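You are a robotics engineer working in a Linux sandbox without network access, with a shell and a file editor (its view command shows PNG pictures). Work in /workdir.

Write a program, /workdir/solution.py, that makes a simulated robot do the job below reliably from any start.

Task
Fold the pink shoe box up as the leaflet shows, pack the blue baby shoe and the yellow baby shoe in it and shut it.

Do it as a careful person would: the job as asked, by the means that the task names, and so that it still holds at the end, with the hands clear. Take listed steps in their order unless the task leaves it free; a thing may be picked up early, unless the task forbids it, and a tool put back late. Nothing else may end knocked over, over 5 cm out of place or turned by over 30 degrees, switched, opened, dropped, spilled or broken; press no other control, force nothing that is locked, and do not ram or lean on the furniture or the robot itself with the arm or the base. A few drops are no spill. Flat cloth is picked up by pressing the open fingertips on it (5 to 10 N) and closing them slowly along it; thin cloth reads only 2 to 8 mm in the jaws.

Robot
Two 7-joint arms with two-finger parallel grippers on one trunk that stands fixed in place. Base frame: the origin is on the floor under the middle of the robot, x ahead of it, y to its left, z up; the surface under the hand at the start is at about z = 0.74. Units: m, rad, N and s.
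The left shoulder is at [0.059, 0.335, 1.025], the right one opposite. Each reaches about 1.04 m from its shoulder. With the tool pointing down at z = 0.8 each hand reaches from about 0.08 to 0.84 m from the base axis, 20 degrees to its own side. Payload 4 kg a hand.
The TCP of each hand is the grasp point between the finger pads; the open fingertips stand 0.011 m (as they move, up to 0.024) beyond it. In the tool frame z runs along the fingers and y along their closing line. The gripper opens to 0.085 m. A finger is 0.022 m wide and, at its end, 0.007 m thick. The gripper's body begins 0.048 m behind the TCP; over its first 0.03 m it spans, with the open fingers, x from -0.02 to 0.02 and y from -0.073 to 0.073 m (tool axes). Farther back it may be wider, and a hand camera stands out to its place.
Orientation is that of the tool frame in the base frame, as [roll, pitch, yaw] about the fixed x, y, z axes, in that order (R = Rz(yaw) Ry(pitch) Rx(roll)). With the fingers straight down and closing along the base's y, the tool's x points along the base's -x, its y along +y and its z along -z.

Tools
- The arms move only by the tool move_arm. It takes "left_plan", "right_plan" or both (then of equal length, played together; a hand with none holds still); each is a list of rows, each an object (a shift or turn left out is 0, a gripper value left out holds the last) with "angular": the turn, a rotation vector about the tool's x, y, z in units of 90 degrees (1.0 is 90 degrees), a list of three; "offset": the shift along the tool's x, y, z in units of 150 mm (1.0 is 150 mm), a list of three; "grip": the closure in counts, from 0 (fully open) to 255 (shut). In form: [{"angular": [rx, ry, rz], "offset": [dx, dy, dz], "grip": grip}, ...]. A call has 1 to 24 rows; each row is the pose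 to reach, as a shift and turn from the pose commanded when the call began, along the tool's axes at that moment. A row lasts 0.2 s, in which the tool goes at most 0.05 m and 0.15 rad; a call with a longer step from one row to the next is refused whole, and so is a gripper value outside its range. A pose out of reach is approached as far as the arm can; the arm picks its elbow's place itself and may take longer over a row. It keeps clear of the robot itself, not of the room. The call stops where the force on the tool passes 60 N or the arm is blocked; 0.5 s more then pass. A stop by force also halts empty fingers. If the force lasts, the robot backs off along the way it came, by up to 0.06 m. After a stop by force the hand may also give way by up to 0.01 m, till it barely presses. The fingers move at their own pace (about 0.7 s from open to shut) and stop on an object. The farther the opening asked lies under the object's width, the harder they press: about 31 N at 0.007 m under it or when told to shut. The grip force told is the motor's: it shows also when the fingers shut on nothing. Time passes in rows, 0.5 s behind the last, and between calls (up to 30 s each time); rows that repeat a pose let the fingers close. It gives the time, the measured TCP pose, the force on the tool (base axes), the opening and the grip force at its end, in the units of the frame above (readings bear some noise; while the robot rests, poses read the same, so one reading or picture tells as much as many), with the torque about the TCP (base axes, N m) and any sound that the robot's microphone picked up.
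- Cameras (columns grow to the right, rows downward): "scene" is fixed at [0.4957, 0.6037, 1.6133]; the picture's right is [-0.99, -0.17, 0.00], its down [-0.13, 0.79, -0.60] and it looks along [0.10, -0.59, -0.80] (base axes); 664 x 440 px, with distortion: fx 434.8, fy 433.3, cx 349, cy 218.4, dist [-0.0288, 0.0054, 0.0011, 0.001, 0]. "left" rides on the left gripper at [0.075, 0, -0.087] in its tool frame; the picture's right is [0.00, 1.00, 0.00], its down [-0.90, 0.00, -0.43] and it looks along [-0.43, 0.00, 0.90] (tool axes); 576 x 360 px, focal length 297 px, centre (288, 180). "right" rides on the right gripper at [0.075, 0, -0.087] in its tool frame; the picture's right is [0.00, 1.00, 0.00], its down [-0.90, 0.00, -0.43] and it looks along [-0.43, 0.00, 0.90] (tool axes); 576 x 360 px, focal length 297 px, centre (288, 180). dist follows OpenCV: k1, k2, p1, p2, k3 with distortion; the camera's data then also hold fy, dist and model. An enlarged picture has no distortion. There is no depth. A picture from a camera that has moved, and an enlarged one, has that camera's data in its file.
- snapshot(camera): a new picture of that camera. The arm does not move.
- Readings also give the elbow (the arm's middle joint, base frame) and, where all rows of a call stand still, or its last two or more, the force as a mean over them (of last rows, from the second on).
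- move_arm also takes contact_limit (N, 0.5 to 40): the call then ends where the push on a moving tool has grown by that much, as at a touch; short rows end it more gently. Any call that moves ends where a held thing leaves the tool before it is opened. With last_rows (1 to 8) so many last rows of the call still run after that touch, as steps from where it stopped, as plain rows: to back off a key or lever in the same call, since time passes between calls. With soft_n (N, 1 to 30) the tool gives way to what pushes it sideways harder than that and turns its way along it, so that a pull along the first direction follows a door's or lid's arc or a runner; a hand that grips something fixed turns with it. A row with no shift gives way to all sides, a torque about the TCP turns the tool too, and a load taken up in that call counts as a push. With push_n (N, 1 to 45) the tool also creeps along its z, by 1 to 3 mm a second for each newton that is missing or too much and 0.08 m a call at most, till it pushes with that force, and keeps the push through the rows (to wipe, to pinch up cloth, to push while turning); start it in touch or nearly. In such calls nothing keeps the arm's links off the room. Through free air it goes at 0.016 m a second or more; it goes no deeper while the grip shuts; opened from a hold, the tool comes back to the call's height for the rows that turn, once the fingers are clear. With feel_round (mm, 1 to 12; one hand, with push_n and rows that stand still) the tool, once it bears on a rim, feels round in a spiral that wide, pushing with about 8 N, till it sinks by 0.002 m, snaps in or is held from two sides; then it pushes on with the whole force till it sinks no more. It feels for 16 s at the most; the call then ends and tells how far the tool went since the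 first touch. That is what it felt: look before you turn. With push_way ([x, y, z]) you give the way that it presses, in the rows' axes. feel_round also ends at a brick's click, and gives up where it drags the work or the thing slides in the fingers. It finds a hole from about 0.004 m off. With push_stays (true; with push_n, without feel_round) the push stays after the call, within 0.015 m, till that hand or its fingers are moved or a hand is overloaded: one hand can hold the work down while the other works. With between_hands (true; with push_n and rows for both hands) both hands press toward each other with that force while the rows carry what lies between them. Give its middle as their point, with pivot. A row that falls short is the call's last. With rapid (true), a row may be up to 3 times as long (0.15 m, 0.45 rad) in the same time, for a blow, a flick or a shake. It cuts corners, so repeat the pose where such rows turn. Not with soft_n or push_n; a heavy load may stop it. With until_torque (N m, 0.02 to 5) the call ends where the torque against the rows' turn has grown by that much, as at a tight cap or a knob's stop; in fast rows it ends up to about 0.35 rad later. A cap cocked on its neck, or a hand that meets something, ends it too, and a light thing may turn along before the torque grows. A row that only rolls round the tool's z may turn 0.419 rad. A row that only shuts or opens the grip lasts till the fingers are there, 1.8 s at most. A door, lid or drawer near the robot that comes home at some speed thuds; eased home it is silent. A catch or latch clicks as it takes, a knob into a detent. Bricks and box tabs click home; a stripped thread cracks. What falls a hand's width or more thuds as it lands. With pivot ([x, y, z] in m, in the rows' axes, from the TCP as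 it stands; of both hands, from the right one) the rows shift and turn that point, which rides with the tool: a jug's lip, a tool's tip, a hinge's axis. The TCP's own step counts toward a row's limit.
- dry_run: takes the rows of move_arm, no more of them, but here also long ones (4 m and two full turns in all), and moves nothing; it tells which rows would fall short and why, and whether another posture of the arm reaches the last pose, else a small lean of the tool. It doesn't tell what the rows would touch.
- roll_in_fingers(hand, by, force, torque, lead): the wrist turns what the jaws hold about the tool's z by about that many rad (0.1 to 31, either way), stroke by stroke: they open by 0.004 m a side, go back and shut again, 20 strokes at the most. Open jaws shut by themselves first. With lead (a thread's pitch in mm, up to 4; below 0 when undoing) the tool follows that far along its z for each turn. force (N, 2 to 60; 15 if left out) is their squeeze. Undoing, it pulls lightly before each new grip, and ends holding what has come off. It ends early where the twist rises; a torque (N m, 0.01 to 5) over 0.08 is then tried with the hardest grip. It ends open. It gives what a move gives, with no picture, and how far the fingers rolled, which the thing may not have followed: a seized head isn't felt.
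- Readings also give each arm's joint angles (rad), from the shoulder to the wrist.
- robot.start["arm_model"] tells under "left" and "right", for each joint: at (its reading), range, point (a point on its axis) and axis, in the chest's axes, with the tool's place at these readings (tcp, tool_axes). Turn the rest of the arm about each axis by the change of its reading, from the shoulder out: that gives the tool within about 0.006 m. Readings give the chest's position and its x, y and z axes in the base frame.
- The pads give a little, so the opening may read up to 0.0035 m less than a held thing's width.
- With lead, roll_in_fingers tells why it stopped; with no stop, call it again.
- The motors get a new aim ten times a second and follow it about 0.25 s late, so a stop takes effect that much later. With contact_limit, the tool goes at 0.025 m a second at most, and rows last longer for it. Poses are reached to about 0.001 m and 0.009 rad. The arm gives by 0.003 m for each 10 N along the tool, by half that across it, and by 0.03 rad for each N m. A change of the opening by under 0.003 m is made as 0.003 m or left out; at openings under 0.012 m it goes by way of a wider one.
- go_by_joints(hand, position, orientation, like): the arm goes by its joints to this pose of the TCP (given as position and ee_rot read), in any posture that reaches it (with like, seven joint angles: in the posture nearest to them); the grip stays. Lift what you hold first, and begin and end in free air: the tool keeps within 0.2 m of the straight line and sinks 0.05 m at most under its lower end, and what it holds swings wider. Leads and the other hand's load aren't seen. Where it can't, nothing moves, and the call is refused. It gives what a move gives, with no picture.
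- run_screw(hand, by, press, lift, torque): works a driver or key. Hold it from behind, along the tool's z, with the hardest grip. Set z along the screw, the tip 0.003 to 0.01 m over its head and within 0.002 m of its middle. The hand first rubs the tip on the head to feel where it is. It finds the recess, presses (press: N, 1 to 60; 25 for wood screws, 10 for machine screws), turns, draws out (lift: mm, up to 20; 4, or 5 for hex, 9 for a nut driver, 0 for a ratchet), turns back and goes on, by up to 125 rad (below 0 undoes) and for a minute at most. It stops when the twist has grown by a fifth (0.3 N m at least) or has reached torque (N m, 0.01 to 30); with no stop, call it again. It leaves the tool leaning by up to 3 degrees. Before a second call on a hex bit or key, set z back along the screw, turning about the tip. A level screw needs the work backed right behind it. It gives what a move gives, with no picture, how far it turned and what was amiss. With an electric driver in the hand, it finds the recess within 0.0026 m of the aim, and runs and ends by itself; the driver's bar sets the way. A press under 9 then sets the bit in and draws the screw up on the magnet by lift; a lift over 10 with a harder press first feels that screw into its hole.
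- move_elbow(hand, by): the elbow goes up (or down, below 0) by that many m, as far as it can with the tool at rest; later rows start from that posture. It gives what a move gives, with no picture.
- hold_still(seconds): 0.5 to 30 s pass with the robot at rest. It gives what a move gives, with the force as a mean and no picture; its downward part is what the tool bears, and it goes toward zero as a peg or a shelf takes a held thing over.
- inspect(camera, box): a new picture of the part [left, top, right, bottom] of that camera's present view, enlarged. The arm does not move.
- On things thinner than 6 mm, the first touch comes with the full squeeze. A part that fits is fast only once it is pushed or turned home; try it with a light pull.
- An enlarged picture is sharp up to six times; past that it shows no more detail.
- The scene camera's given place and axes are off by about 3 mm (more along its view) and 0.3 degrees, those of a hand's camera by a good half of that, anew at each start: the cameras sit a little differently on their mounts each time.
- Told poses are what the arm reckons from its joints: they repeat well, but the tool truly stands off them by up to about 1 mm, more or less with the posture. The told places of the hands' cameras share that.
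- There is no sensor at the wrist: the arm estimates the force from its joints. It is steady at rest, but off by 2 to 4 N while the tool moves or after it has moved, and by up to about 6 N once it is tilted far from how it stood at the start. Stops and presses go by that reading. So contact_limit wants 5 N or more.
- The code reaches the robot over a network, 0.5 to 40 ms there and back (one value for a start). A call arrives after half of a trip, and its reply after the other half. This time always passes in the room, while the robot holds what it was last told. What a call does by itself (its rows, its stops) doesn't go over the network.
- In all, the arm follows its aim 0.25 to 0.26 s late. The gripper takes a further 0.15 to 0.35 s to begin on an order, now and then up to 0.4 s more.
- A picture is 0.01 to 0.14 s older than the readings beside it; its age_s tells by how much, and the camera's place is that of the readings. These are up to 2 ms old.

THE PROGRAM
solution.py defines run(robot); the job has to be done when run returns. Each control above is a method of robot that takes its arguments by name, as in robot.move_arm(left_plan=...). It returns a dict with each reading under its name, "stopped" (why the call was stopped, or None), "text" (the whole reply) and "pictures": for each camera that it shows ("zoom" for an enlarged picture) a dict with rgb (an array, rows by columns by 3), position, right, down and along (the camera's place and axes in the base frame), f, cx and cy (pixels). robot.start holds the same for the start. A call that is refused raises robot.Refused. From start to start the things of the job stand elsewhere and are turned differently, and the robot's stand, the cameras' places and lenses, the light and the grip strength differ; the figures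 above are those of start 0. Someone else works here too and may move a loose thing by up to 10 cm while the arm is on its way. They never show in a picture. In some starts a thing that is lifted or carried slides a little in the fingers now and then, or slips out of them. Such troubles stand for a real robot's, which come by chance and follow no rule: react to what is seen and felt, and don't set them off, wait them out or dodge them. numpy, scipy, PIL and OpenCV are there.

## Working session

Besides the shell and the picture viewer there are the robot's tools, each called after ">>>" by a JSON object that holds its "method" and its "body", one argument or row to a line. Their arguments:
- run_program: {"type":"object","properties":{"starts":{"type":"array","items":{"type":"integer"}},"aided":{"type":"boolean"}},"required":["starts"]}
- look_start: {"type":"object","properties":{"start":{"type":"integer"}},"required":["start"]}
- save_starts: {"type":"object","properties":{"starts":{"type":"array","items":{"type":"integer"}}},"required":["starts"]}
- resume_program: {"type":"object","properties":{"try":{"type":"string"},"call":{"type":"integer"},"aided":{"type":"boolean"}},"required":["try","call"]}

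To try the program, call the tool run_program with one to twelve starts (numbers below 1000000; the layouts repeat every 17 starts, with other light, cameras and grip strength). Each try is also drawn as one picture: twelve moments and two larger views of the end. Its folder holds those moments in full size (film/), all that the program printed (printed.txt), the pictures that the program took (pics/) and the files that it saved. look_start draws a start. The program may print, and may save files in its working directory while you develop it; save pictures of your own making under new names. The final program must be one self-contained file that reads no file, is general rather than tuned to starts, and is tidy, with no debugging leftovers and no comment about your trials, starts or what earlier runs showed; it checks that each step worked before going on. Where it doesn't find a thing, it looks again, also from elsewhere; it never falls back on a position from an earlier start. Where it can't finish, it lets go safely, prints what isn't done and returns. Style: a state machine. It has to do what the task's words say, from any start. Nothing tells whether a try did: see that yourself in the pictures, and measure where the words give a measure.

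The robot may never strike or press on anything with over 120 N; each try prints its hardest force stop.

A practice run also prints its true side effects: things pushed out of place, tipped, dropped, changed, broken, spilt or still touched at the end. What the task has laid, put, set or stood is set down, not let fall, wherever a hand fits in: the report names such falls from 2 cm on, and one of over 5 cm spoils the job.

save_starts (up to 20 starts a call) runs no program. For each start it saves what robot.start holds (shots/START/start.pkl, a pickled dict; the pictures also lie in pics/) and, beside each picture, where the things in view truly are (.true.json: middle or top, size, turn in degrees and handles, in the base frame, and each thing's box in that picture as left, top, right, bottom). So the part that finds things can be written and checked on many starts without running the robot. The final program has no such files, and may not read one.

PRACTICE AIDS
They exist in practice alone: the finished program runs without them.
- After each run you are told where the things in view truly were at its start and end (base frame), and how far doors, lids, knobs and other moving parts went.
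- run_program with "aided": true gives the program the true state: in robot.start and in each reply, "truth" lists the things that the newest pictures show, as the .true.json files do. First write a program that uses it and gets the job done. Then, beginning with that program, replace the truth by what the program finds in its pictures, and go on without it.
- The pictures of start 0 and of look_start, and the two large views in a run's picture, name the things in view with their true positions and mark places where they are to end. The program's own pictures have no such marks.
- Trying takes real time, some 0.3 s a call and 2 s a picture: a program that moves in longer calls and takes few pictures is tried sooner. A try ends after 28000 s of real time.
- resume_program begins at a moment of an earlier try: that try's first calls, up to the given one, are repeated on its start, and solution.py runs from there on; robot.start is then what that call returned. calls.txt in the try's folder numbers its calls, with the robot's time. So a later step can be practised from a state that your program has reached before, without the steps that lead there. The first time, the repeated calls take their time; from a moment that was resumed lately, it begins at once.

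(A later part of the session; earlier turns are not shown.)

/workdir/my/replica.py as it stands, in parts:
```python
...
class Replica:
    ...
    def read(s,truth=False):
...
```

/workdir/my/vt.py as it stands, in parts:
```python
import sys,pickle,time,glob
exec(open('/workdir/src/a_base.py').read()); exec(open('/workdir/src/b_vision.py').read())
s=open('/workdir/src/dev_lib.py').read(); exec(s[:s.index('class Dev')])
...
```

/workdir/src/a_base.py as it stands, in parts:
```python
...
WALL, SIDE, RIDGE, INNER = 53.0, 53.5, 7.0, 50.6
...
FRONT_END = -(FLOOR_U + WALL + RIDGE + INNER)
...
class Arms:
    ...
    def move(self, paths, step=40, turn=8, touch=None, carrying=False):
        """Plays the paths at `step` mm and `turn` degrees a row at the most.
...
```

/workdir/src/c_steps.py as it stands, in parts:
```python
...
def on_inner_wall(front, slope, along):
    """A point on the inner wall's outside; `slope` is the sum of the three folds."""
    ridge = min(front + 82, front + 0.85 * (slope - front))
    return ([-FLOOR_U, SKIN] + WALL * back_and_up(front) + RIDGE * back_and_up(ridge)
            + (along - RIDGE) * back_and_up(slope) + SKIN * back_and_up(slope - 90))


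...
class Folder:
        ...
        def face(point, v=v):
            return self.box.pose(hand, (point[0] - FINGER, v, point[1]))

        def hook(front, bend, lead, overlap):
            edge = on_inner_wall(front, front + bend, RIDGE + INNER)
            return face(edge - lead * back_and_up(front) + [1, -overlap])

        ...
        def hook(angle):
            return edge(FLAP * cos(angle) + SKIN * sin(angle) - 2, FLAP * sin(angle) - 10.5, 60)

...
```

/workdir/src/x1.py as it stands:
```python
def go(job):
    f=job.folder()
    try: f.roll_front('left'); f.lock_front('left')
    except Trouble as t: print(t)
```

>>> {"method": "resume_program", "body": {
  "try": "040_start46",
  "call": 89,
  "aided": true
}}

```text
start 46: the program ran to its end; ended at 230 s after 74 calls; force stops 0; side effects: none; picture: runs/042_start46/film.png
truly, at the start (base frame, m): pink shoe box middle [0.544, 0.053, 0.741], turned -94.0 degrees; blue baby shoe middle [0.452, 0.314, 0.755], turned -102.0 degrees; pink shoe box inside top [0.546, 0.053, 0.743], turned -94.0 degrees; yellow baby shoe middle [0.455, -0.322, 0.755], turned -84.0 degrees; pink shoe box right side middle [0.537, -0.069, 0.741], turned to 0.0 degrees (shut 90.0, open 0.0); pink shoe box right front ear middle [0.437, -0.063, 0.741], turned to -0.0 degrees (shut 90.0, open 0.0); pink shoe box right back ear middle [0.636, -0.076, 0.741], turned to 0.0 degrees (shut 90.0, open 0.0); pink shoe box left front ear middle [0.453, 0.183, 0.741], turned to -0.0 degrees (shut 90.0, open 0.0); pink shoe box left side middle [0.552, 0.176, 0.741], turned to 0.0 degrees (shut 90.0, open 0.0); pink shoe box front wall middle [0.444, 0.06, 0.741], turned to -0.0 degrees (shut 90.0, open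 0.0); pink shoe box right lid wing middle [0.736, -0.071, 0.741], turned to 0.0 degrees (shut 90.0, open 0.0); pink shoe box back wall middle [0.645, 0.047, 0.741], turned to -0.0 degrees (shut 90.0, open 0.0); pink shoe box wall top middle [0.414, 0.062, 0.741], turned to -0.0 degrees (shut 90.0, open 0.0); pink shoe box inner wall middle [0.385, 0.064, 0.741], turned to 0.0 degrees (shut 90.0, open 0.0); pink shoe box left back ear middle [0.652, 0.17, 0.741], turned to 0.0 degrees (shut 90.0, open 0.0); duster middle [0.614, 0.505, 0.759], its own corners [[0.683, 0.55, 0.741], [0.662, 0.476, 0.758], [0.524, 0.454, 0.741], [0.527, 0.537, 0.751]], 24% lying open
truly, at the end (base frame, m): pink shoe box middle [0.397, 0.005, 0.742], turned -90.0 degrees; blue baby shoe middle [0.452, 0.314, 0.755], turned -102.0 degrees; pink shoe box inside top [0.399, 0.005, 0.743], turned -90.0 degrees; yellow baby shoe middle [0.455, -0.322, 0.755], turned -84.0 degrees; pink shoe box wall top middle [0.326, 0.005, 0.794], turned to 91.1 degrees (shut 90.0, open 0.0); pink shoe box left front ear middle [0.326, 0.073, 0.768], turned to 89.6 degrees (shut 90.0, open 0.0); pink shoe box inner wall middle [0.33, 0.005, 0.768], turned to 88.1 degrees (shut 90.0, open 0.0); pink shoe box front wall middle [0.323, 0.005, 0.768], turned to 89.5 degrees (shut 90.0, open 0.0); pink shoe box left side middle [0.398, 0.102, 0.768], turned to 89.5 degrees (shut 90.0, open 0.0); pink shoe box right front ear middle [0.326, -0.062, 0.768], turned to 89.6 degrees (shut 90.0, open 0.0); pink shoe box right side middle [0.396, -0.092, 0.768], turned to 89.5 degrees (shut 90.0, open 0.0); pink shoe box left back ear middle [0.471, 0.072, 0.768], turned to 84.5 degrees (shut 90.0, open 0.0);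 pink shoe box right back ear middle [0.47, -0.063, 0.768], turned to 84.1 degrees (shut 90.0, open 0.0); pink shoe box back wall middle [0.498, 0.004, 0.742], turned to -0.0 degrees (shut 90.0, open 0.0); pink shoe box lid middle [0.593, 0.004, 0.741], turned to 0.0 degrees (shut 90.0, open 0.0); pink shoe box left lid wing middle [0.597, 0.116, 0.742], turned to 0.1 degrees (shut 90.0, open 0.0)
truly, parts that move: pink shoe box right side turns from 90 (shut) to 0 (open) degrees: 0 at the start, 0 to 90.2 on the way, 89.5 at the end; pink shoe box right front ear turns from 90 (shut) to 0 (open) degrees: -0 at the start, -0 to 90.7 on the way, 89.6 at the end; pink shoe box right back ear turns from 90 (shut) to 0 (open) degrees: 0 at the start, 0 to 84.4 on the way, 84.1 at the end; pink shoe box left front ear turns from 90 (shut) to 0 (open) degrees: -0 at the start, -0 to 90.8 on the way, 89.6 at the end; pink shoe box left side turns from 90 (shut) to 0 (open) degrees: 0 at the start, 0 to 90.2 on the way, 89.5 at the end; pink shoe box front wall turns from 90 (shut) to 0 (open) degrees: -0 at the start, -0 to 90.6 on the way, 89.5 at the end; pink shoe box right lid wing turns from 90 (shut) to 0 (open) degrees: 0 at the start, 0 to 0.1 on the way, 0.1 at the end; pink shoe box back wall turns from 90 (shut) to 0 (open) degrees: -0 at the start, -0.7 to 0.2 on the way, -0 at the end
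```

```bash
cd /workdir && cut -c1-165 runs/042_start46/log.txt | sed 's/q \[/[/; s/  */ /g; s/array//' | head -90; head -8 runs/042_start46/calls.txt | tail -3; sed -n 89,96p runs/042_start46/calls.txt
```

```text
2 155.2 l [190.4 22.8 860. 179.8 0. 0. 0. ] give [-0.3 0.8 0.3] w 0.0 F [ 1.7 -0.7 0.4] j [ 31 24 -47 120 25 46 87]
2 155.2 r [421.5 -25.1 860. -0.2 28. -0.1 0. ] give [-0.5 -0.2 0.3] w 0.0 F [-1.3 1. 0.5] j [ 45 52 30 69 -32 93 -13]
 TRUE (([398., 1., 742.]), 0.0) LBE=85 LFE=83 LS=82 RBE=84 RFE=82 RS=84
LOOK 1 n 6 misfit before [0.0, 0.007]
7 159.8 l [190.4 22.8 750. 179.8 0. 0. 0. ] give [0.1 1. 0.2] w 0.0 F [-0.4 -1.3 0.3] j [ 44 37 -31 127 43 27 71]
7 159.8 r [421.5 -25.1 754. -0.2 28. -0.1 0. ] give [ 0.2 0.1 -0.6] w 0.0 F [ 0.1 -0.5 -1.1] j [ 17 62 -29 70 9 76 -41]
 TRUE (([398., 1., 742.]), 0.0) 
9 161.2 r [421.5 -25.1 729. -0.2 28. -0.1 0. ] give [ 0.4 -0.1 18. ] w 0.0 F [-5.2 -6. 36.3] j [ 16 63 -30 69 11 75 -42]
 TRUE (([398., 1., 741.]), 0.0) 
11 163.3 l [208.4 22.7 739.7 179.8 0. 0. 0. ] give [-5.3 0.9 -0.8] w 0.0 F [-8.6 0. 0.1] j [ 43 39 -30 126 44 26 73]
11 163.3 r [415.5 -25.1 729. -0.2 28. -0.1 0. ] give [ 6.3 0.1 17.9] w 0.0 F [ 2.5 -4.5 35.1] j [ 16 63 -30 71 11 74 -42]
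 TRUE (([398., 1., 741.]), 0.0) 
13 166.8 l [230.5 22.7 784. 179.8 0. 0. 0. ] give [-3.7 1.5 0.5] w 0.0 F [-6.2 1.1 1.8] j [ 33 35 -38 122 37 36 82]
 TRUE (([399., 2., 741.]), 0.0) IW=41 WT=17
15 169.0 l [194.3 34.8 740.5 179.8 0. 0. 0. ] give [-1. 1.4 0.2] w 0.0 F [ 0.6 -1.8 0.8] j [ 44 38 -29 129 46 24 69]
15 169.0 r [421.5 -25.1 729. -0.2 28. -0.1 0. ] give [ 1.1 0.5 18.1] w 0.0 F [-3.9 -5.3 36.6] j [ 16 63 -30 70 10 75 -41]
 TRUE (([399., 2., 741.]), 0.0) IW=16 WT=4
17 172.9 l [233.7 34.6 793.2 179.8 0. 0. 0. ] give [-1.3 0.1 0.6] w 0.0 F [-1.3 -2.5 -2.9] j [ 30 33 -40 123 37 36 84]
17 172.9 r [415.5 -25.1 729. -0.2 28. -0.1 0. ] give [ 7. 0.8 18. ] w 0.0 F [ 2.2 -5.7 35.2] j [ 16 63 -30 71 11 74 -42]
 TRUE (([399., 2., 741.]), -1.0) FW=18 IW=31 WT=12
19 175.2 l [267.2 34.5 808.5 179.8 0. 0. 0. ] give [-2.4 0.5 1.3] w 0.0 F [-5.3 -0.2 1.6] j [ 24 33 -43 119 34 41 91]
19 175.2 r [421.5 -25.1 729. -0.2 28. -0.1 0. ] give [ 1.1 0.9 18.1] w 0.0 F [-3.6 -5.3 37.2] j [ 16 63 -30 70 10 75 -41]
 TRUE (([399., 2., 741.]), -1.0) FW=28 IW=48 WT=18
21 179.3 l [349.7 34.2 795.4 179.8 0. 0. 0. ] give [ 0.3 -0.1 4.6] w 0.0 F [-1.7 -0.9 8.6] j [ 18 40 -41 109 36 45 101]
 TRUE (([399., 2., 741.]), -1.0) FW=84 IW=86 LFE=91 RFE=89 RS=82
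23 182.5 l [358.9 34.1 794.9 269.8 0. 0. 0. ] give [0.1 0.5 1.6] w 0.0 F [-0.2 1.1 3.1] j [ 33 34 -16 109 14 39 33]
 TRUE (([399., 2., 741.]), -1.0) FW=90 RFE=91 WT=16
25 184.6 l [326.3 34.3 794.9 269.8 0. 0. 65.4] give [ 1.8 -0.1 2.9] w 66.8 F [ 4. -0.4 3.8] j [ 37 33 -15 114 15 35 28]
 TRUE (([399., 2., 741.]), -1.0) FW=77 IW=93 LFE=87 RFE=87 WT=15
27 186.2 l [327.1 34.3 778.9 269.8 0. 0. 51. ] give [ 7.1 -0.4 6.9] w 54.0 F [ 9.2 0.8 11.2] j [ 38 34 -14 114 16 33 28]
 TRUE (([399., 2., 741.]), -1.0) FW=80 IW=105 LFE=88 LS=87 RFE=88 RS=87 WT=14
 TEXT 29 ['stopped in row 5 (left hand): the held thing left the tool; the commanded pose is now the ']
30 189.1 l [333.6 34.2 766.3 269.8 0. 0. 28. ] give [ 0.6 -0.5 0.1] w 28.8 F [ 2.3 -1.8 2.6] j [ 37 36 -14 114 16 32 28]
 TRUE (([397., 2., 741.]), 0.0) FW=89 IW=133 LFE=90 LS=89 RFE=90 RS=89
32 190.5 l [329.6 34.3 761. 269.8 0. 0. 16.1] give [ 3.7 -0.1 1.3] w 21.2 F [ 8.9 -1. 2.2] j [ 38 37 -13 114 16 31 27]
 TRUE (([397., 2., 741.]), 0.0) FW=90 IW=134 WT=23
34 192.1 l [328.6 34.3 759. 269.8 0. 0. 0. ] give [ 2.9 -0.3 1.2] w 17.6 F [ 8.1 -0.6 2.9] j [ 37 37 -14 114 16 30 28]
 TRUE (([397., 2., 741.]), 0.0) IW=131 WT=33
36 193.4 l [327.6 37.3 761. 269.8 0. 0. 12. ] give [-0.8 -0.6 -1.2] w 16.8 F [ 0.9 -0.5 -0.9] j [ 37 37 -14 115 16 30 28]
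36 193.4 r [457.3 -38.2 830. -0.2 28. -0.1 0. ] give [1. 0.3 0.2] w 0.0 F [-0.9 0.3 0.6] j [ 15 59 -29 61 8 88 -39]
 TRUE (([393., 5., 742.]), 0.0) IW=129 WT=37
38 195.8 l [327.6 37.3 761. 269.8 0.1 20. 12. ] give [-0.8 -0.8 1.7] w 16.0 F [ 1.8 -1.5 5. ] j [ 12 38 -30 129 15 6 41]
38 195.8 r [328.2 -59.7 812. -90.2 -0.1 -28. 0. ] give [ 0.3 -1. -1. ] w 0.0 F [-0.4 -2.7 -0.2] j [ -4 32 -36 133 -41 10 -75]
 TRUE (([394., 6., 741.]), 0.0) IW=128 WT=40
40 197.5 l [327.6 37.3 761. 269.8 0.1 20. 0. ] give [-1.2 -0. 0.7] w 12.0 F [ 1. -0.1 4.7] j [ 11 38 -31 129 15 5 42]
 TRUE (([395., 6., 742.]), 0.0) IW=126 WT=48
42 199.0 r [328.2 -59.7 794. -90.2 -0.1 -28. 0. ] give [2.2 0.3 7.9] w 0.0 F [ 0. -1.7 25.7] j [ -6 35 -38 134 -42 7 -74]
 TRUE (([396., 6., 741.]), 0.0) IW=120 WT=59
44 200.7 l [327.6 37.3 761. 269.8 0.1 20. 15. ] give [-0.5 -0.6 -0.6] w 14.8 F [ 1.5 -1.8 -0.3] j [ 12 38 -30 129 15 6 41]
 TRUE (([396., 6., 742.]), 0.0) IW=102 LS=88 RS=88 WT=71
46 203.4 r [328.2 -59.7 784. -90.2 -0.1 -28. 0. ] give [ 1.9 0.4 16.5] w 0.0 F [-2.2 -5. 48.1] j [ -6 35 -39 134 -42 6 -73]
 TRUE (([396., 6., 741.]), 0.0) IW=101 WT=72
48 204.6 r [328.2 -59.7 810. -90.2 -0.1 -28. 0. ] give [ 0.5 -0.5 -1.4] w 0.0 F [ 0.2 -2.3 0.3] j [ -5 33 -37 133 -42 10 -74]
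 TRUE (([394., 6., 742.]), 1.0) IW=108 WT=63
50 206.7 l [327.6 37.3 761. 269.8 0.1 20. 0. ] give [-0.3 -0.3 -0.7] w 9.2 F [-0.1 -1.5 -0.4] j [ 12 38 -30 129 15 6 41]
 TRUE (([397., 5., 742.]), 0.0) IW=118
52 208.4 l [327.6 37.3 761. 269.8 0.1 20. 15. ] give [-0.1 -0.4 -0.6] w 16.0 F [ 0. -1.1 0.3] j [ 12 38 -30 129 15 6 41]
 TRUE (([394., 6., 741.]), 0.0) IW=112 WT=58
54 210.4 r [328.2 -59.7 794. -90.2 -0.1 -28. 0. ] give [ 1.9 -1.2 2.1] w 0.0 F [ 2.1 -3.5 6.6] j [ -6 36 -38 134 -42 6 -73]
 TRUE (([393., 4., 742.]), -2.0) IW=104 WT=68
56 212.4 l [327.6 37.3 761. 269.8 0.1 20. 0. ] give [-2.1 -0.1 -0.6] w 9.6 F [-2.3 -2.2 0.8] j [ 11 38 -30 129 15 6 42]
 TRUE (([394., 3., 742.]), -2.0) IW=110 WT=70
58 214.1 l [327.6 37.3 761. 269.8 0.1 20. 15. ] give [-0.7 0.2 -0.5] w 15.2 F [ 1.6 -2.3 -0.3] j [ 12 38 -30 129 15 6 41]
 TRUE (([394., 3., 742.]), -2.0) IW=104 WT=68
60 216.8 r [328.2 -59.7 784. -90.2 -0.1 -28. 0. ] give [ 2.1 -0.6 11.3] w 0.0 F [ 0.1 -5.9 31.7] j [ -6 36 -39 134 -42 6 -72]
 TRUE (([394., 4., 742.]), -2.0) IW=101 WT=72
62 218.0 r [328.2 -59.7 810. -90.2 -0.1 -28. 0. ] give [ 0.6 0.1 -0.4] w 0.0 F [ 0.6 -3.3 -1.3] j [ -5 32 -36 133 -43 10 -74]
 TRUE (([393., 3., 742.]), -3.0) IW=108 WT=64
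64 220.1 l [327.6 37.3 761. 269.8 0.1 20. 0. ] give [-0.3 0.1 -0.8] w 9.2 F [ 0.7 -1.4 -0.4] j [ 12 38 -30 129 15 6 41]
 TRUE (([397., 5., 742.]), 0.0) IW=116
66 221.6 r [328.2 -59.7 794. -90.2 -0.1 -28. 0. ] give [0.7 0.1 8.6] w 0.0 F [-0.9 -4.6 25.6] j [ -6 34 -38 134 -43 7 -73]
 TRUE (([397., 5., 741.]), 0.0) 
 TEXT 68 ['heard: click, click']
68 223.6 l [327.6 37.3 761. 269.8 0.1 20. 15. ] give [-0.5 0.1 -0.9] w 15.2 F [ 0.1 -1.4 -0.2] j [ 12 38 -30 129 15 6 42]
 TRUE (([397., 5., 741.]), 0.0) IW=99 WT=80
70 226.3 r [328.2 -59.7 784. -90.2 -0.1 -28. 0. ] give [ 2.1 0. 15.6] w 0.0 F [-1.3 -6.3 44.7] j [ -6 35 -39 134 -43 6 -72]
 TRUE (([397., 5., 741.]), 0.0) IW=88 WT=92
72 227.4 r [328.2 -59.7 810. -90.2 -0.1 -28. 0. ] give [ 0.8 -0.7 -0.6] w 0.0 F [-0.9 -2.3 0.2] j [ -5 32 -36 133 -43 10 -74]
 TRUE (([397., 5., 742.]), 0.0) 
74 229.5 l [327.7 57.3 841. 269.8 0.1 20. 30. ] give [-0.2 -0.3 -0.3] w 30.0 F [-0.2 -1.6 -0.7] j [ -4 28 -46 127 10 21 45]
74 229.5 r [ 328. -107.7 860. -90.2 -0.1 -28. 0. ] give [ 0.1 -0.5 -0.2] w 0.0 F [ 0.1 -2.3 -0.1] j [-13 20 -32 133 -39 26 -73]
 TRUE (([397., 5., 742.]), 0.0) 
6 6.7 s snapshot
7 6.7 s snapshot
8 7.9 s move_arm
89 151.8 s snapshot
90 155.2 s move_arm
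91 155.2 s snapshot
92 158.7 s go_by_joints
93 158.7 s snapshot
94 158.7 s snapshot
95 159.8 s move_arm
96 159.8 s snapshot
```

```bash
cd /workdir && grep -n -A14 "def crease" my/replica.py | cut -c1-220; ls runs | head -40 | tr '\n' ' '; for r in 025_start0 032_start0 034_start15 036_start20; do echo == $r; grep -i "WT=\|wall top" runs/$r/printed.txt | cut -c1-150 | head -24; done
```

```text
85:    def crease(s):
86-        th=np.degrees(s.d.qpos[s.a]); s.mx=np.maximum(s.mx,np.abs(th))
87-        e=8.7+(1.04-s.ratio)*np.maximum(0,s.mx-8.7)
88-        s.rest=np.clip(s.rest,th-e,th+9)
89-        lim=th-np.maximum(8.7,(1-s.ratio)*s.mx); s.rest+=np.maximum(0,lim-s.rest)*0.01/3
90-        s.m.jnt_stiffness[s.j]=s.My*s.L/np.radians(e); s.m.qpos_spring[s.a]=np.radians(s.rest)
91-        k=[s.names.index(n) for n in ('front wall','wall top','inner wall')]
92-        if not s.latched and abs(th[k].sum()-270)<4 and abs(th[k[0]]-90)<5: s.latched=True; print('   [click]')
93-        if s.latched: s.m.jnt_stiffness[s.j[k]]=8; s.m.qpos_spring[s.a[k]]=np.pi/2
94-    def run(s,T,path=None):
95-        m,d=s.m,s.d; N=int(round(T/0.01))
96-        for i in range(N):
97-            for h in s.cmd:
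98-                if path and h in path:
99-                    (p0,R0),(p1,R1),w=path[h]; k=(i+1)/N; s.aim(h,p0+(p1-p0)*k,R0@Rot.from_rotvec(w*k).as_matrix())
002_start6 003_start15 004_start15 005_start15 006_start15 007_start15 008_start15 009_start15 010_start15 011_start15 012_start15 013_start15 014_start15 015_start15 016_start15 017_start15 018_start15 019_start15 020_start15 021_start0 021_start15 022_start15 023_start15 024_start15 025_start15 026_start0 026_start15 027_start0 028_start0 029_start0 030_start0 031_start0 032_start0 033_start0 034_start15 035_start20 035_start25 035_start27 035_start29 036_start20 == 025_start0
== 032_start0
== 034_start15
== 036_start20grep: runs/025_start0/printed.txt: No such file or directory
```

```bash
cd /workdir && for r in 025_start15 026_start15 026_start0 027_start0; do echo == $r; cat runs/$r/printed.txt | cut -c1-170 | grep -i "WT\|top" | head -22; done
```

```text
== 025_start15
pry n 10 inner_wall=20 wall_top=19 | box [0.446, 0.014, 0.741] -95.0 tilt 0
pried n 12 inner_wall=4 wall_top=3 | box [0.446, 0.014, 0.741] -95.0 tilt 0
hook n 14 front_wall=13 inner_wall=21 wall_top=26 | box [0.447, 0.014, 0.741] -95.0 tilt 0
hook n 16 front_wall=19 inner_wall=22 wall_top=53 | box [0.447, 0.014, 0.741] -96.0 tilt 0
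mid n 18 front_wall=42 inner_wall=21 wall_top=76 | box [0.447, 0.014, 0.741] -96.0 tilt 0
up n 20 front_wall=72 inner_wall=20 wall_top=83 | box [0.447, 0.015, 0.741] -96.0 tilt 0
open n 23 front_wall=70 inner_wall=19 wall_top=88 | box [0.447, 0.015, 0.741] -96.0 tilt 0
down n 25 front_wall=72 inner_wall=49 wall_top=68 | box [0.447, 0.015, 0.741] -96.0 tilt 0
   TEXT 26 ['stopped in row 5 (left hand): the held thing left the tool; the commanded pose is now the measured one']
down n 27 front_wall=87 inner_wall=76 wall_top=69 | box [0.447, 0.015, 0.741] -95.0 tilt 0
down n 29 front_wall=89 inner_wall=85 wall_top=82 | box [0.446, 0.015, 0.741] -95.0 tilt 0
pinch n 31 front_wall=90 inner_wall=108 wall_top=72 | box [0.447, 0.015, 0.741] -95.0 tilt 0
loose n 36 front_wall=90 inner_wall=106 wall_top=72 | box [0.447, 0.015, 0.741] -95.0 tilt 0
press n 38 front_wall=90 inner_wall=106 wall_top=72 | box [0.447, 0.015, 0.741] -95.0 tilt 0
press n 40 front_wall=90 inner_wall=106 wall_top=72 | box [0.447, 0.015, 0.741] -95.0 tilt 0
pinch n 42 front_wall=90 inner_wall=107 wall_top=73 | box [0.447, 0.016, 0.742] -95.0 tilt 0
end n 45 front_wall=90 inner_wall=106 wall_top=73 | box [0.447, 0.016, 0.741] -95.0 tilt 0
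== 026_start15
hook n 60 front_wall=19 inner_wall=27 wall_top=49 | box [0.392, 0.018, 0.741] -91.0 tilt 0
up n 63 front_wall=74 inner_wall=26 wall_top=79 | box [0.392, 0.018, 0.741] -91.0 tilt 0
   TEXT 67 ['stopped in row 5 (left hand): the held thing left the tool; the commanded pose is now the measured one']
pinch n 71 front_wall=90 inner_wall=111 wall_top=69 | box [0.39, 0.019, 0.741] -91.0 tilt 0
press n 75 front_wall=90 inner_wall=108 wall_top=70 | box [0.389, 0.023, 0.741] -90.0 tilt 0
press n 77 front_wall=90 inner_wall=109 wall_top=69 | box [0.389, 0.023, 0.741] -90.0 tilt 0
pinch n 79 front_wall=90 inner_wall=109 wall_top=69 | box [0.389, 0.023, 0.741] -90.0 tilt 0
locate left [387.9  21.3] 0.7 inner_wall=104 wall_top=74 | box [0.388, 0.021, 0.742] -89.0 tilt 0 n 82
locate left [388.9  22.7] 0.1 inner_wall=104 Llid_wing=96 wall_top=74 | box [0.389, 0.023, 0.742] -90.0 tilt 0 n 93
locate left [390.3  21.2] 0.8 inner_wall=105 Llid_wing=96 Rlid_wing=96 wall_top=74 | box [0.39, 0.021, 0.742] -89.0 tilt 0 n 104
== 026_start0
hook n 60 front_wall=19 inner_wall=20 wall_top=54 | box [0.394, -0.017, 0.741] -92.0 tilt 0
up n 63 front_wall=74 inner_wall=19 wall_top=84 | box [0.394, -0.017, 0.741] -92.0 tilt 0
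   TEXT 67 ['stopped in row 5 (left hand): the held thing left the tool; the commanded pose is now the measured one']
pinch n 71 front_wall=90 inner_wall=110 wall_top=70 | box [0.393, -0.017, 0.741] -91.0 tilt 0
press n 75 front_wall=90 inner_wall=89 wall_top=90 | box [0.391, -0.018, 0.741] -91.0 tilt 0
press n 77 front_wall=90 inner_wall=85 wall_top=94 | box [0.391, -0.018, 0.742] -91.0 tilt 0
pinch n 79 front_wall=90 inner_wall=86 wall_top=95 | box [0.391, -0.017, 0.742] -91.0 tilt 0
== 027_start0
locate left [390.7 -20.2] -0.8 inner_wall=85 Lfront_ear=90 Llid_wing=95 Lside=90 Rfront_ear=90 Rlid_wing=96 Rside=90 wall_top=94 | box [0.391, -0.02, 0.742] -91.0 tilt 0 
```

```bash
cd /workdir
cat > my/ed.py <<'E'
A='/workdir/src/a_base.py'; B='/workdir/src/b_vision.py'; C='/workdir/src/c_steps.py'; D='/workdir/src/d_job.py'
def sub(f,a,b,n=1):
    s=open(f).read(); assert s.count(a)>=1,(f,a); open(f,'w').write(s.replace(a,b) if n==0 else s.replace(a,b,n))
def between(f,a,b,new):
    s=open(f).read(); i=s.index(a); j=s.index(b,i); open(f,'w').write(s[:i]+new+s[j:])
E
cat > my/lg.sh <<'E'
#!/bin/bash
# compact log
sed 's/q \[/[/; s/  */ /g; s/array//; s/\[ /[/g; s/ \]/]/g; s/\.\([] ]\)/\1/g' "$1" | cut -c1-${2:-150}
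E
chmod +x my/lg.sh
python3 - <<'E'
exec(open('/workdir/my/ed.py').read())
between(C,"        move({hand: [face(on_inner_wall(0, bend, 55)","              holder: [braced]}, step=5)","""        prise = (0, 8, 8), (0, 16, 8.5), (1, 25, 8.5), (4, 35, 7.5), (7, 44, 6.5), (10, 53, 6), (12, 63, 5), (13, 73, 4.5)
        move({hand: [face(on_inner_wall(front, slope, RIDGE + INNER) + [lead, -1.5], 20)
                     for front, slope, lead in prise[:6]]}, step=4)
        move({hand: [face(on_inner_wall(front, slope, RIDGE + INNER) + [lead, -1.5], 20)
                     for front, slope, lead in prise[6:]]}, step=4)
        move({hand: [face((-168, 36), 20), face((FRONT_END - 8, 15), 20), face((FRONT_END - 8, 0.5))],
              holder: [held]}, step=10)
        move({hand: [face((FRONT_END + 5, 5)), hook(5, 18, 7, 8), hook(10, 28, 6, 8), hook(16, 40, 5, 8)],
""")
E
src/res.sh 040_start46 90 x1.py
```

```text
(no output)
```

>>> {"method": "resume_program", "body": {
  "try": "040_start46",
  "call": 89,
  "aided": true
}}

```text
start 46: the program ran to its end; ended at 211 s after 53 calls; force stops 0; side effects: none; picture: runs/043_start46/film.png
truly, at the start (base frame, m): pink shoe box middle [0.544, 0.053, 0.741], turned -94.0 degrees; blue baby shoe middle [0.452, 0.314, 0.755], turned -102.0 degrees; pink shoe box inside top [0.546, 0.053, 0.743], turned -94.0 degrees; yellow baby shoe middle [0.455, -0.322, 0.755], turned -84.0 degrees; pink shoe box right side middle [0.537, -0.069, 0.741], turned to 0.0 degrees (shut 90.0, open 0.0); pink shoe box right front ear middle [0.437, -0.063, 0.741], turned to -0.0 degrees (shut 90.0, open 0.0); pink shoe box right back ear middle [0.636, -0.076, 0.741], turned to 0.0 degrees (shut 90.0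, open 0.0); pink shoe box left front ear middle [0.453, 0.183, 0.741], turned to -0.0 degrees (shut 90.0, open 0.0); pink shoe box left side middle [0.552, 0.176, 0.741], turned to 0.0 degrees (shut 90.0, open 0.0); pink shoe box front wall middle [0.444, 0.06, 0.741], turned to -0.0 degrees (shut 90.0, open 0.0); pink shoe box right lid wing middle [0.736, -0.071, 0.741], turned to 0.0 degrees (shut 90.0, open 0.0); pink shoe box back wall middle [0.645, 0.047, 0.741], turned to -0.0 degrees (shut 90.0, open 0.0); pink shoe box wall top middle [0.414, 0.062, 0.741], turned to -0.0 degrees (shut 90.0, open 0.0); pink shoe box inner wall middle [0.385, 0.064, 0.741], turned to 0.0 degrees (shut 90.0, open 0.0); pink shoe box left back ear middle [0.652, 0.17, 0.741], turned to 0.0 degrees (shut 90.0, open 0.0); duster middle [0.614, 0.505, 0.759], its own corners [[0.683, 0.55, 0.741], [0.662, 0.476, 0.758], [0.524, 0.454, 0.741], [0.527, 0.537, 0.751]], 24% lying open
truly, at the end (base frame, m): pink shoe box middle [0.398, 0.001, 0.742], turned -90.0 degrees; blue baby shoe middle [0.452, 0.314, 0.755], turned -102.0 degrees; pink shoe box inside top [0.399, 0.001, 0.743], turned -90.0 degrees; yellow baby shoe middle [0.455, -0.322, 0.755], turned -84.0 degrees; pink shoe box wall top middle [0.326, 0.002, 0.794], turned to 93.6 degrees (shut 90.0, open 0.0); pink shoe box left front ear middle [0.327, 0.069, 0.768], turned to 89.6 degrees (shut 90.0, open 0.0); pink shoe box front wall middle [0.323, 0.002, 0.768], turned to 89.5 degrees (shut 90.0, open 0.0); pink shoe box inner wall middle [0.33, 0.002, 0.768], turned to 85.6 degrees (shut 90.0, open 0.0); pink shoe box left side middle [0.398, 0.098, 0.768], turned to 89.7 degrees (shut 90.0, open 0.0); pink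 shoe box right front ear middle [0.326, -0.066, 0.768], turned to 89.6 degrees (shut 90.0, open 0.0); pink shoe box right side middle [0.397, -0.095, 0.768], turned to 89.7 degrees (shut 90.0, open 0.0); pink shoe box left back ear middle [0.471, 0.069, 0.768], turned to 84.5 degrees (shut 90.0, open 0.0); pink shoe box right back ear middle [0.471, -0.066, 0.768], turned to 84.1 degrees (shut 90.0, open 0.0); pink shoe box back wall middle [0.498, 0.001, 0.741], turned to -0.0 degrees (shut 90.0, open 0.0); pink shoe box left lid wing middle [0.597, 0.113, 0.742], turned to 0.1 degrees (shut 90.0, open 0.0); pink shoe box lid middle [0.594, 0.001, 0.741], turned to 0.0 degrees (shut 90.0, open 0.0)
truly, parts that move: pink shoe box right side turns from 90 (shut) to 0 (open) degrees: 0 at the start, 0 to 90.7 on the way, 89.7 at the end; pink shoe box right front ear turns from 90 (shut) to 0 (open) degrees: -0 at the start, -0 to 108.7 on the way, 89.6 at the end; pink shoe box right back ear turns from 90 (shut) to 0 (open) degrees: 0 at the start, 0 to 84.4 on the way, 84.1 at the end; pink shoe box left front ear turns from 90 (shut) to 0 (open) degrees: -0 at the start, -0 to 112.1 on the way, 89.6 at the end; pink shoe box left side turns from 90 (shut) to 0 (open) degrees: 0 at the start, 0 to 92 on the way, 89.7 at the end; pink shoe box front wall turns from 90 (shut) to 0 (open) degrees: -0 at the start, -0 to 90.5 on the way, 89.5 at the end; pink shoe box right lid wing turns from 90 (shut) to 0 (open) degrees: 0 at the start, 0 to 0.1 on the way, 0.1 at the end; pink shoe box back wall turns from 90 (shut) to 0 (open) degrees: -0 at the start, -0.2 to 0.2 on the way, -0 at the end
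```

```bash
cd /workdir && my/lg.sh runs/043_start46/log.txt 100 | grep -v " r \[" | tail -n +7
```

```text
11 163.3 l [208.4 22.7 739.7 179.8 0 0 0] give [-5.5 1.1 0.2] w 0.0 F [-8.4 -0.5 0.1] j [42 39 -30 1
 TRUE (([398., 1., 741]), 0.0) 
13 167.2 l [230 22.7 793.8 179.8 0 0 0] give [-4.1 1.6 0.4] w 0.0 F [-6.6 0.9 1.7] j [32 34 -40 122 
 TRUE (([399., 1., 741]), 0.0) FW=9 IW=15 WT=31
15 168.9 l [246.2 22.6 806.2 179.8 0 0 0] give [-2 1.2 0.3] w 0.0 F [-4.5 1 1.9] j [29 33 -42 119 34
 TRUE (([399., 1., 741]), 0.0) FW=12 WT=48
17 171.7 l [194.1 34.8 740.5 179.8 0 0 0] give [-1.4 1.5 0.4] w 0.0 F [0 -1.4 0.6] j [44 38 -29 129 
 TRUE (([399., 2., 741]), 0.0) FW=1 IW=1 WT=21
19 175.4 l [233.6 34.6 793.2 179.8 0 0 0] give [-1.1 0.7 0.4] w 0.0 F [-2.5 -1.2 -2] j [30 33 -40 12
 TRUE (([399., 2., 741]), 0.0) FW=15 IW=8 WT=39
21 177.7 l [267 34.5 808.5 179.8 0 0 0] give [-2.1 0.3 1.3] w 0.0 F [-3.7 0 0.7] j [24 33 -43 119 35
 TRUE (([399., 2., 741]), 0.0) FW=23 IW=12 WT=58
23 181.8 l [349.5 34.2 795.4 179.8 0 0 0] give [0.6 -0 3.3] w 0.0 F [-1.5 -0.9 7.4] j [18 39 -41 110
 TRUE (([399., 2., 741]), 0.0) FW=77 LFE=112 LS=87 RFE=109 RS=87 WT=88
25 184.9 l [358.8 34.1 794.9 269.8 0 0 0] give [0.5 -0.6 2.4] w 0.0 F [0.1 -2.5 2.1] j [33 34 -16 10
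 TRUE (([399., 2., 741]), 0.0) FW=75 LFE=107 LS=89 RFE=104 RS=89 WT=92
27 187.1 l [326.1 34.3 794.9 269.8 0 0 65.4] give [1.7 0 2.6] w 66.8 F [3.3 -1.6 4.6] j [37 33 -15 1
 TRUE (([399., 2., 741]), 0.0) FW=73 IW=9 LFE=95 RFE=94 WT=96
29 188.6 l [326.9 34.3 778.9 269.8 0 0 51] give [6.7 -0.3 8.2] w 54.0 F [7.6 2.5 15.5] j [38 33 -14 
 TRUE (([399., 2., 741]), 0.0) FW=75 IW=50 LS=91 WT=67
31 190.1 l [333.4 34.2 766.3 269.8 0 0 28] give [4.7 -0.7 9.8] w 36.4 F [3.9 2.5 18.1] j [38 35 -14 
 TRUE (([399., 2., 741]), 0.0) FW=85 IW=106 RFE=89 RS=88 WT=25
 TEXT 33 ['stopped in row 2 (left hand): the held thing left the tool; the commanded pose is now the
 TEXT 34 ['stopped in row 1 (left hand): the held thing left the tool; the commanded pose is now the
35 193.3 l [329.5 34.3 761 269.8 0 0 16.1] give [0.3 0.4 0.2] w 17.2 F [2 -0.8 1.6] j [38 36 -14 115
 TRUE (([397., 2., 741]), 0.0) FW=89 IW=98 LFE=90 LS=90 WT=70
37 195.4 l [328.4 34.3 759 269.8 0 0 0] give [-1.8 0.4 1.2] w 9.2 F [-1 -2.1 1.7] j [38 37 -14 115 1
 TRUE (([397., 2., 741]), 0.0) FW=90 IW=110 LS=88
39 196.7 l [327.4 37.3 761 269.8 0 0 12] give [0.7 0 -0.3] w 12.4 F [1 -0.3 0.8] j [38 36 -14 115 16
 TRUE (([398., 2., 742]), 0.0) 
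41 199.8 l [327.4 37.3 761 269.8 0.1 20 12] give [0.3 0.1 -0.2] w 13.6 F [-0.6 -2 0.6] j [11 38 -30 
 TRUE (([396., 2., 741]), 0.0) IW=102 WT=71
43 201.6 l [327.4 37.3 761 269.8 0.1 20 0] give [0.4 0.2 0] w 9.2 F [0 -2.3 0] j [12 38 -30 129 15 5
 TRUE (([398., 2., 742]), 0.0) IW=110
 TRUE (([398., 2., 742]), 0.0) IW=108 WT=72
 TEXT 47 ['heard: click, click']
47 204.6 l [327.4 37.3 761 269.8 0.1 20 15] give [0.2 0.1 -0.1] w 15.2 F [-0.4 -1.4 -0.6] j [11 38 -
 TRUE (([398., 2., 742]), 0.0) IW=96 WT=84
 TRUE (([398., 2., 741]), 0.0) IW=86 WT=93
 TRUE (([398., 1., 742]), 0.0) 
53 211.3 l [327.5 57.3 841 269.8 0.1 20 30] give [0.1 0.3 0.1] w 30.4 F [0.7 -2.1 -0.8] j [-5 28 -46
 TRUE (([398., 1., 742]), 0.0) 
```

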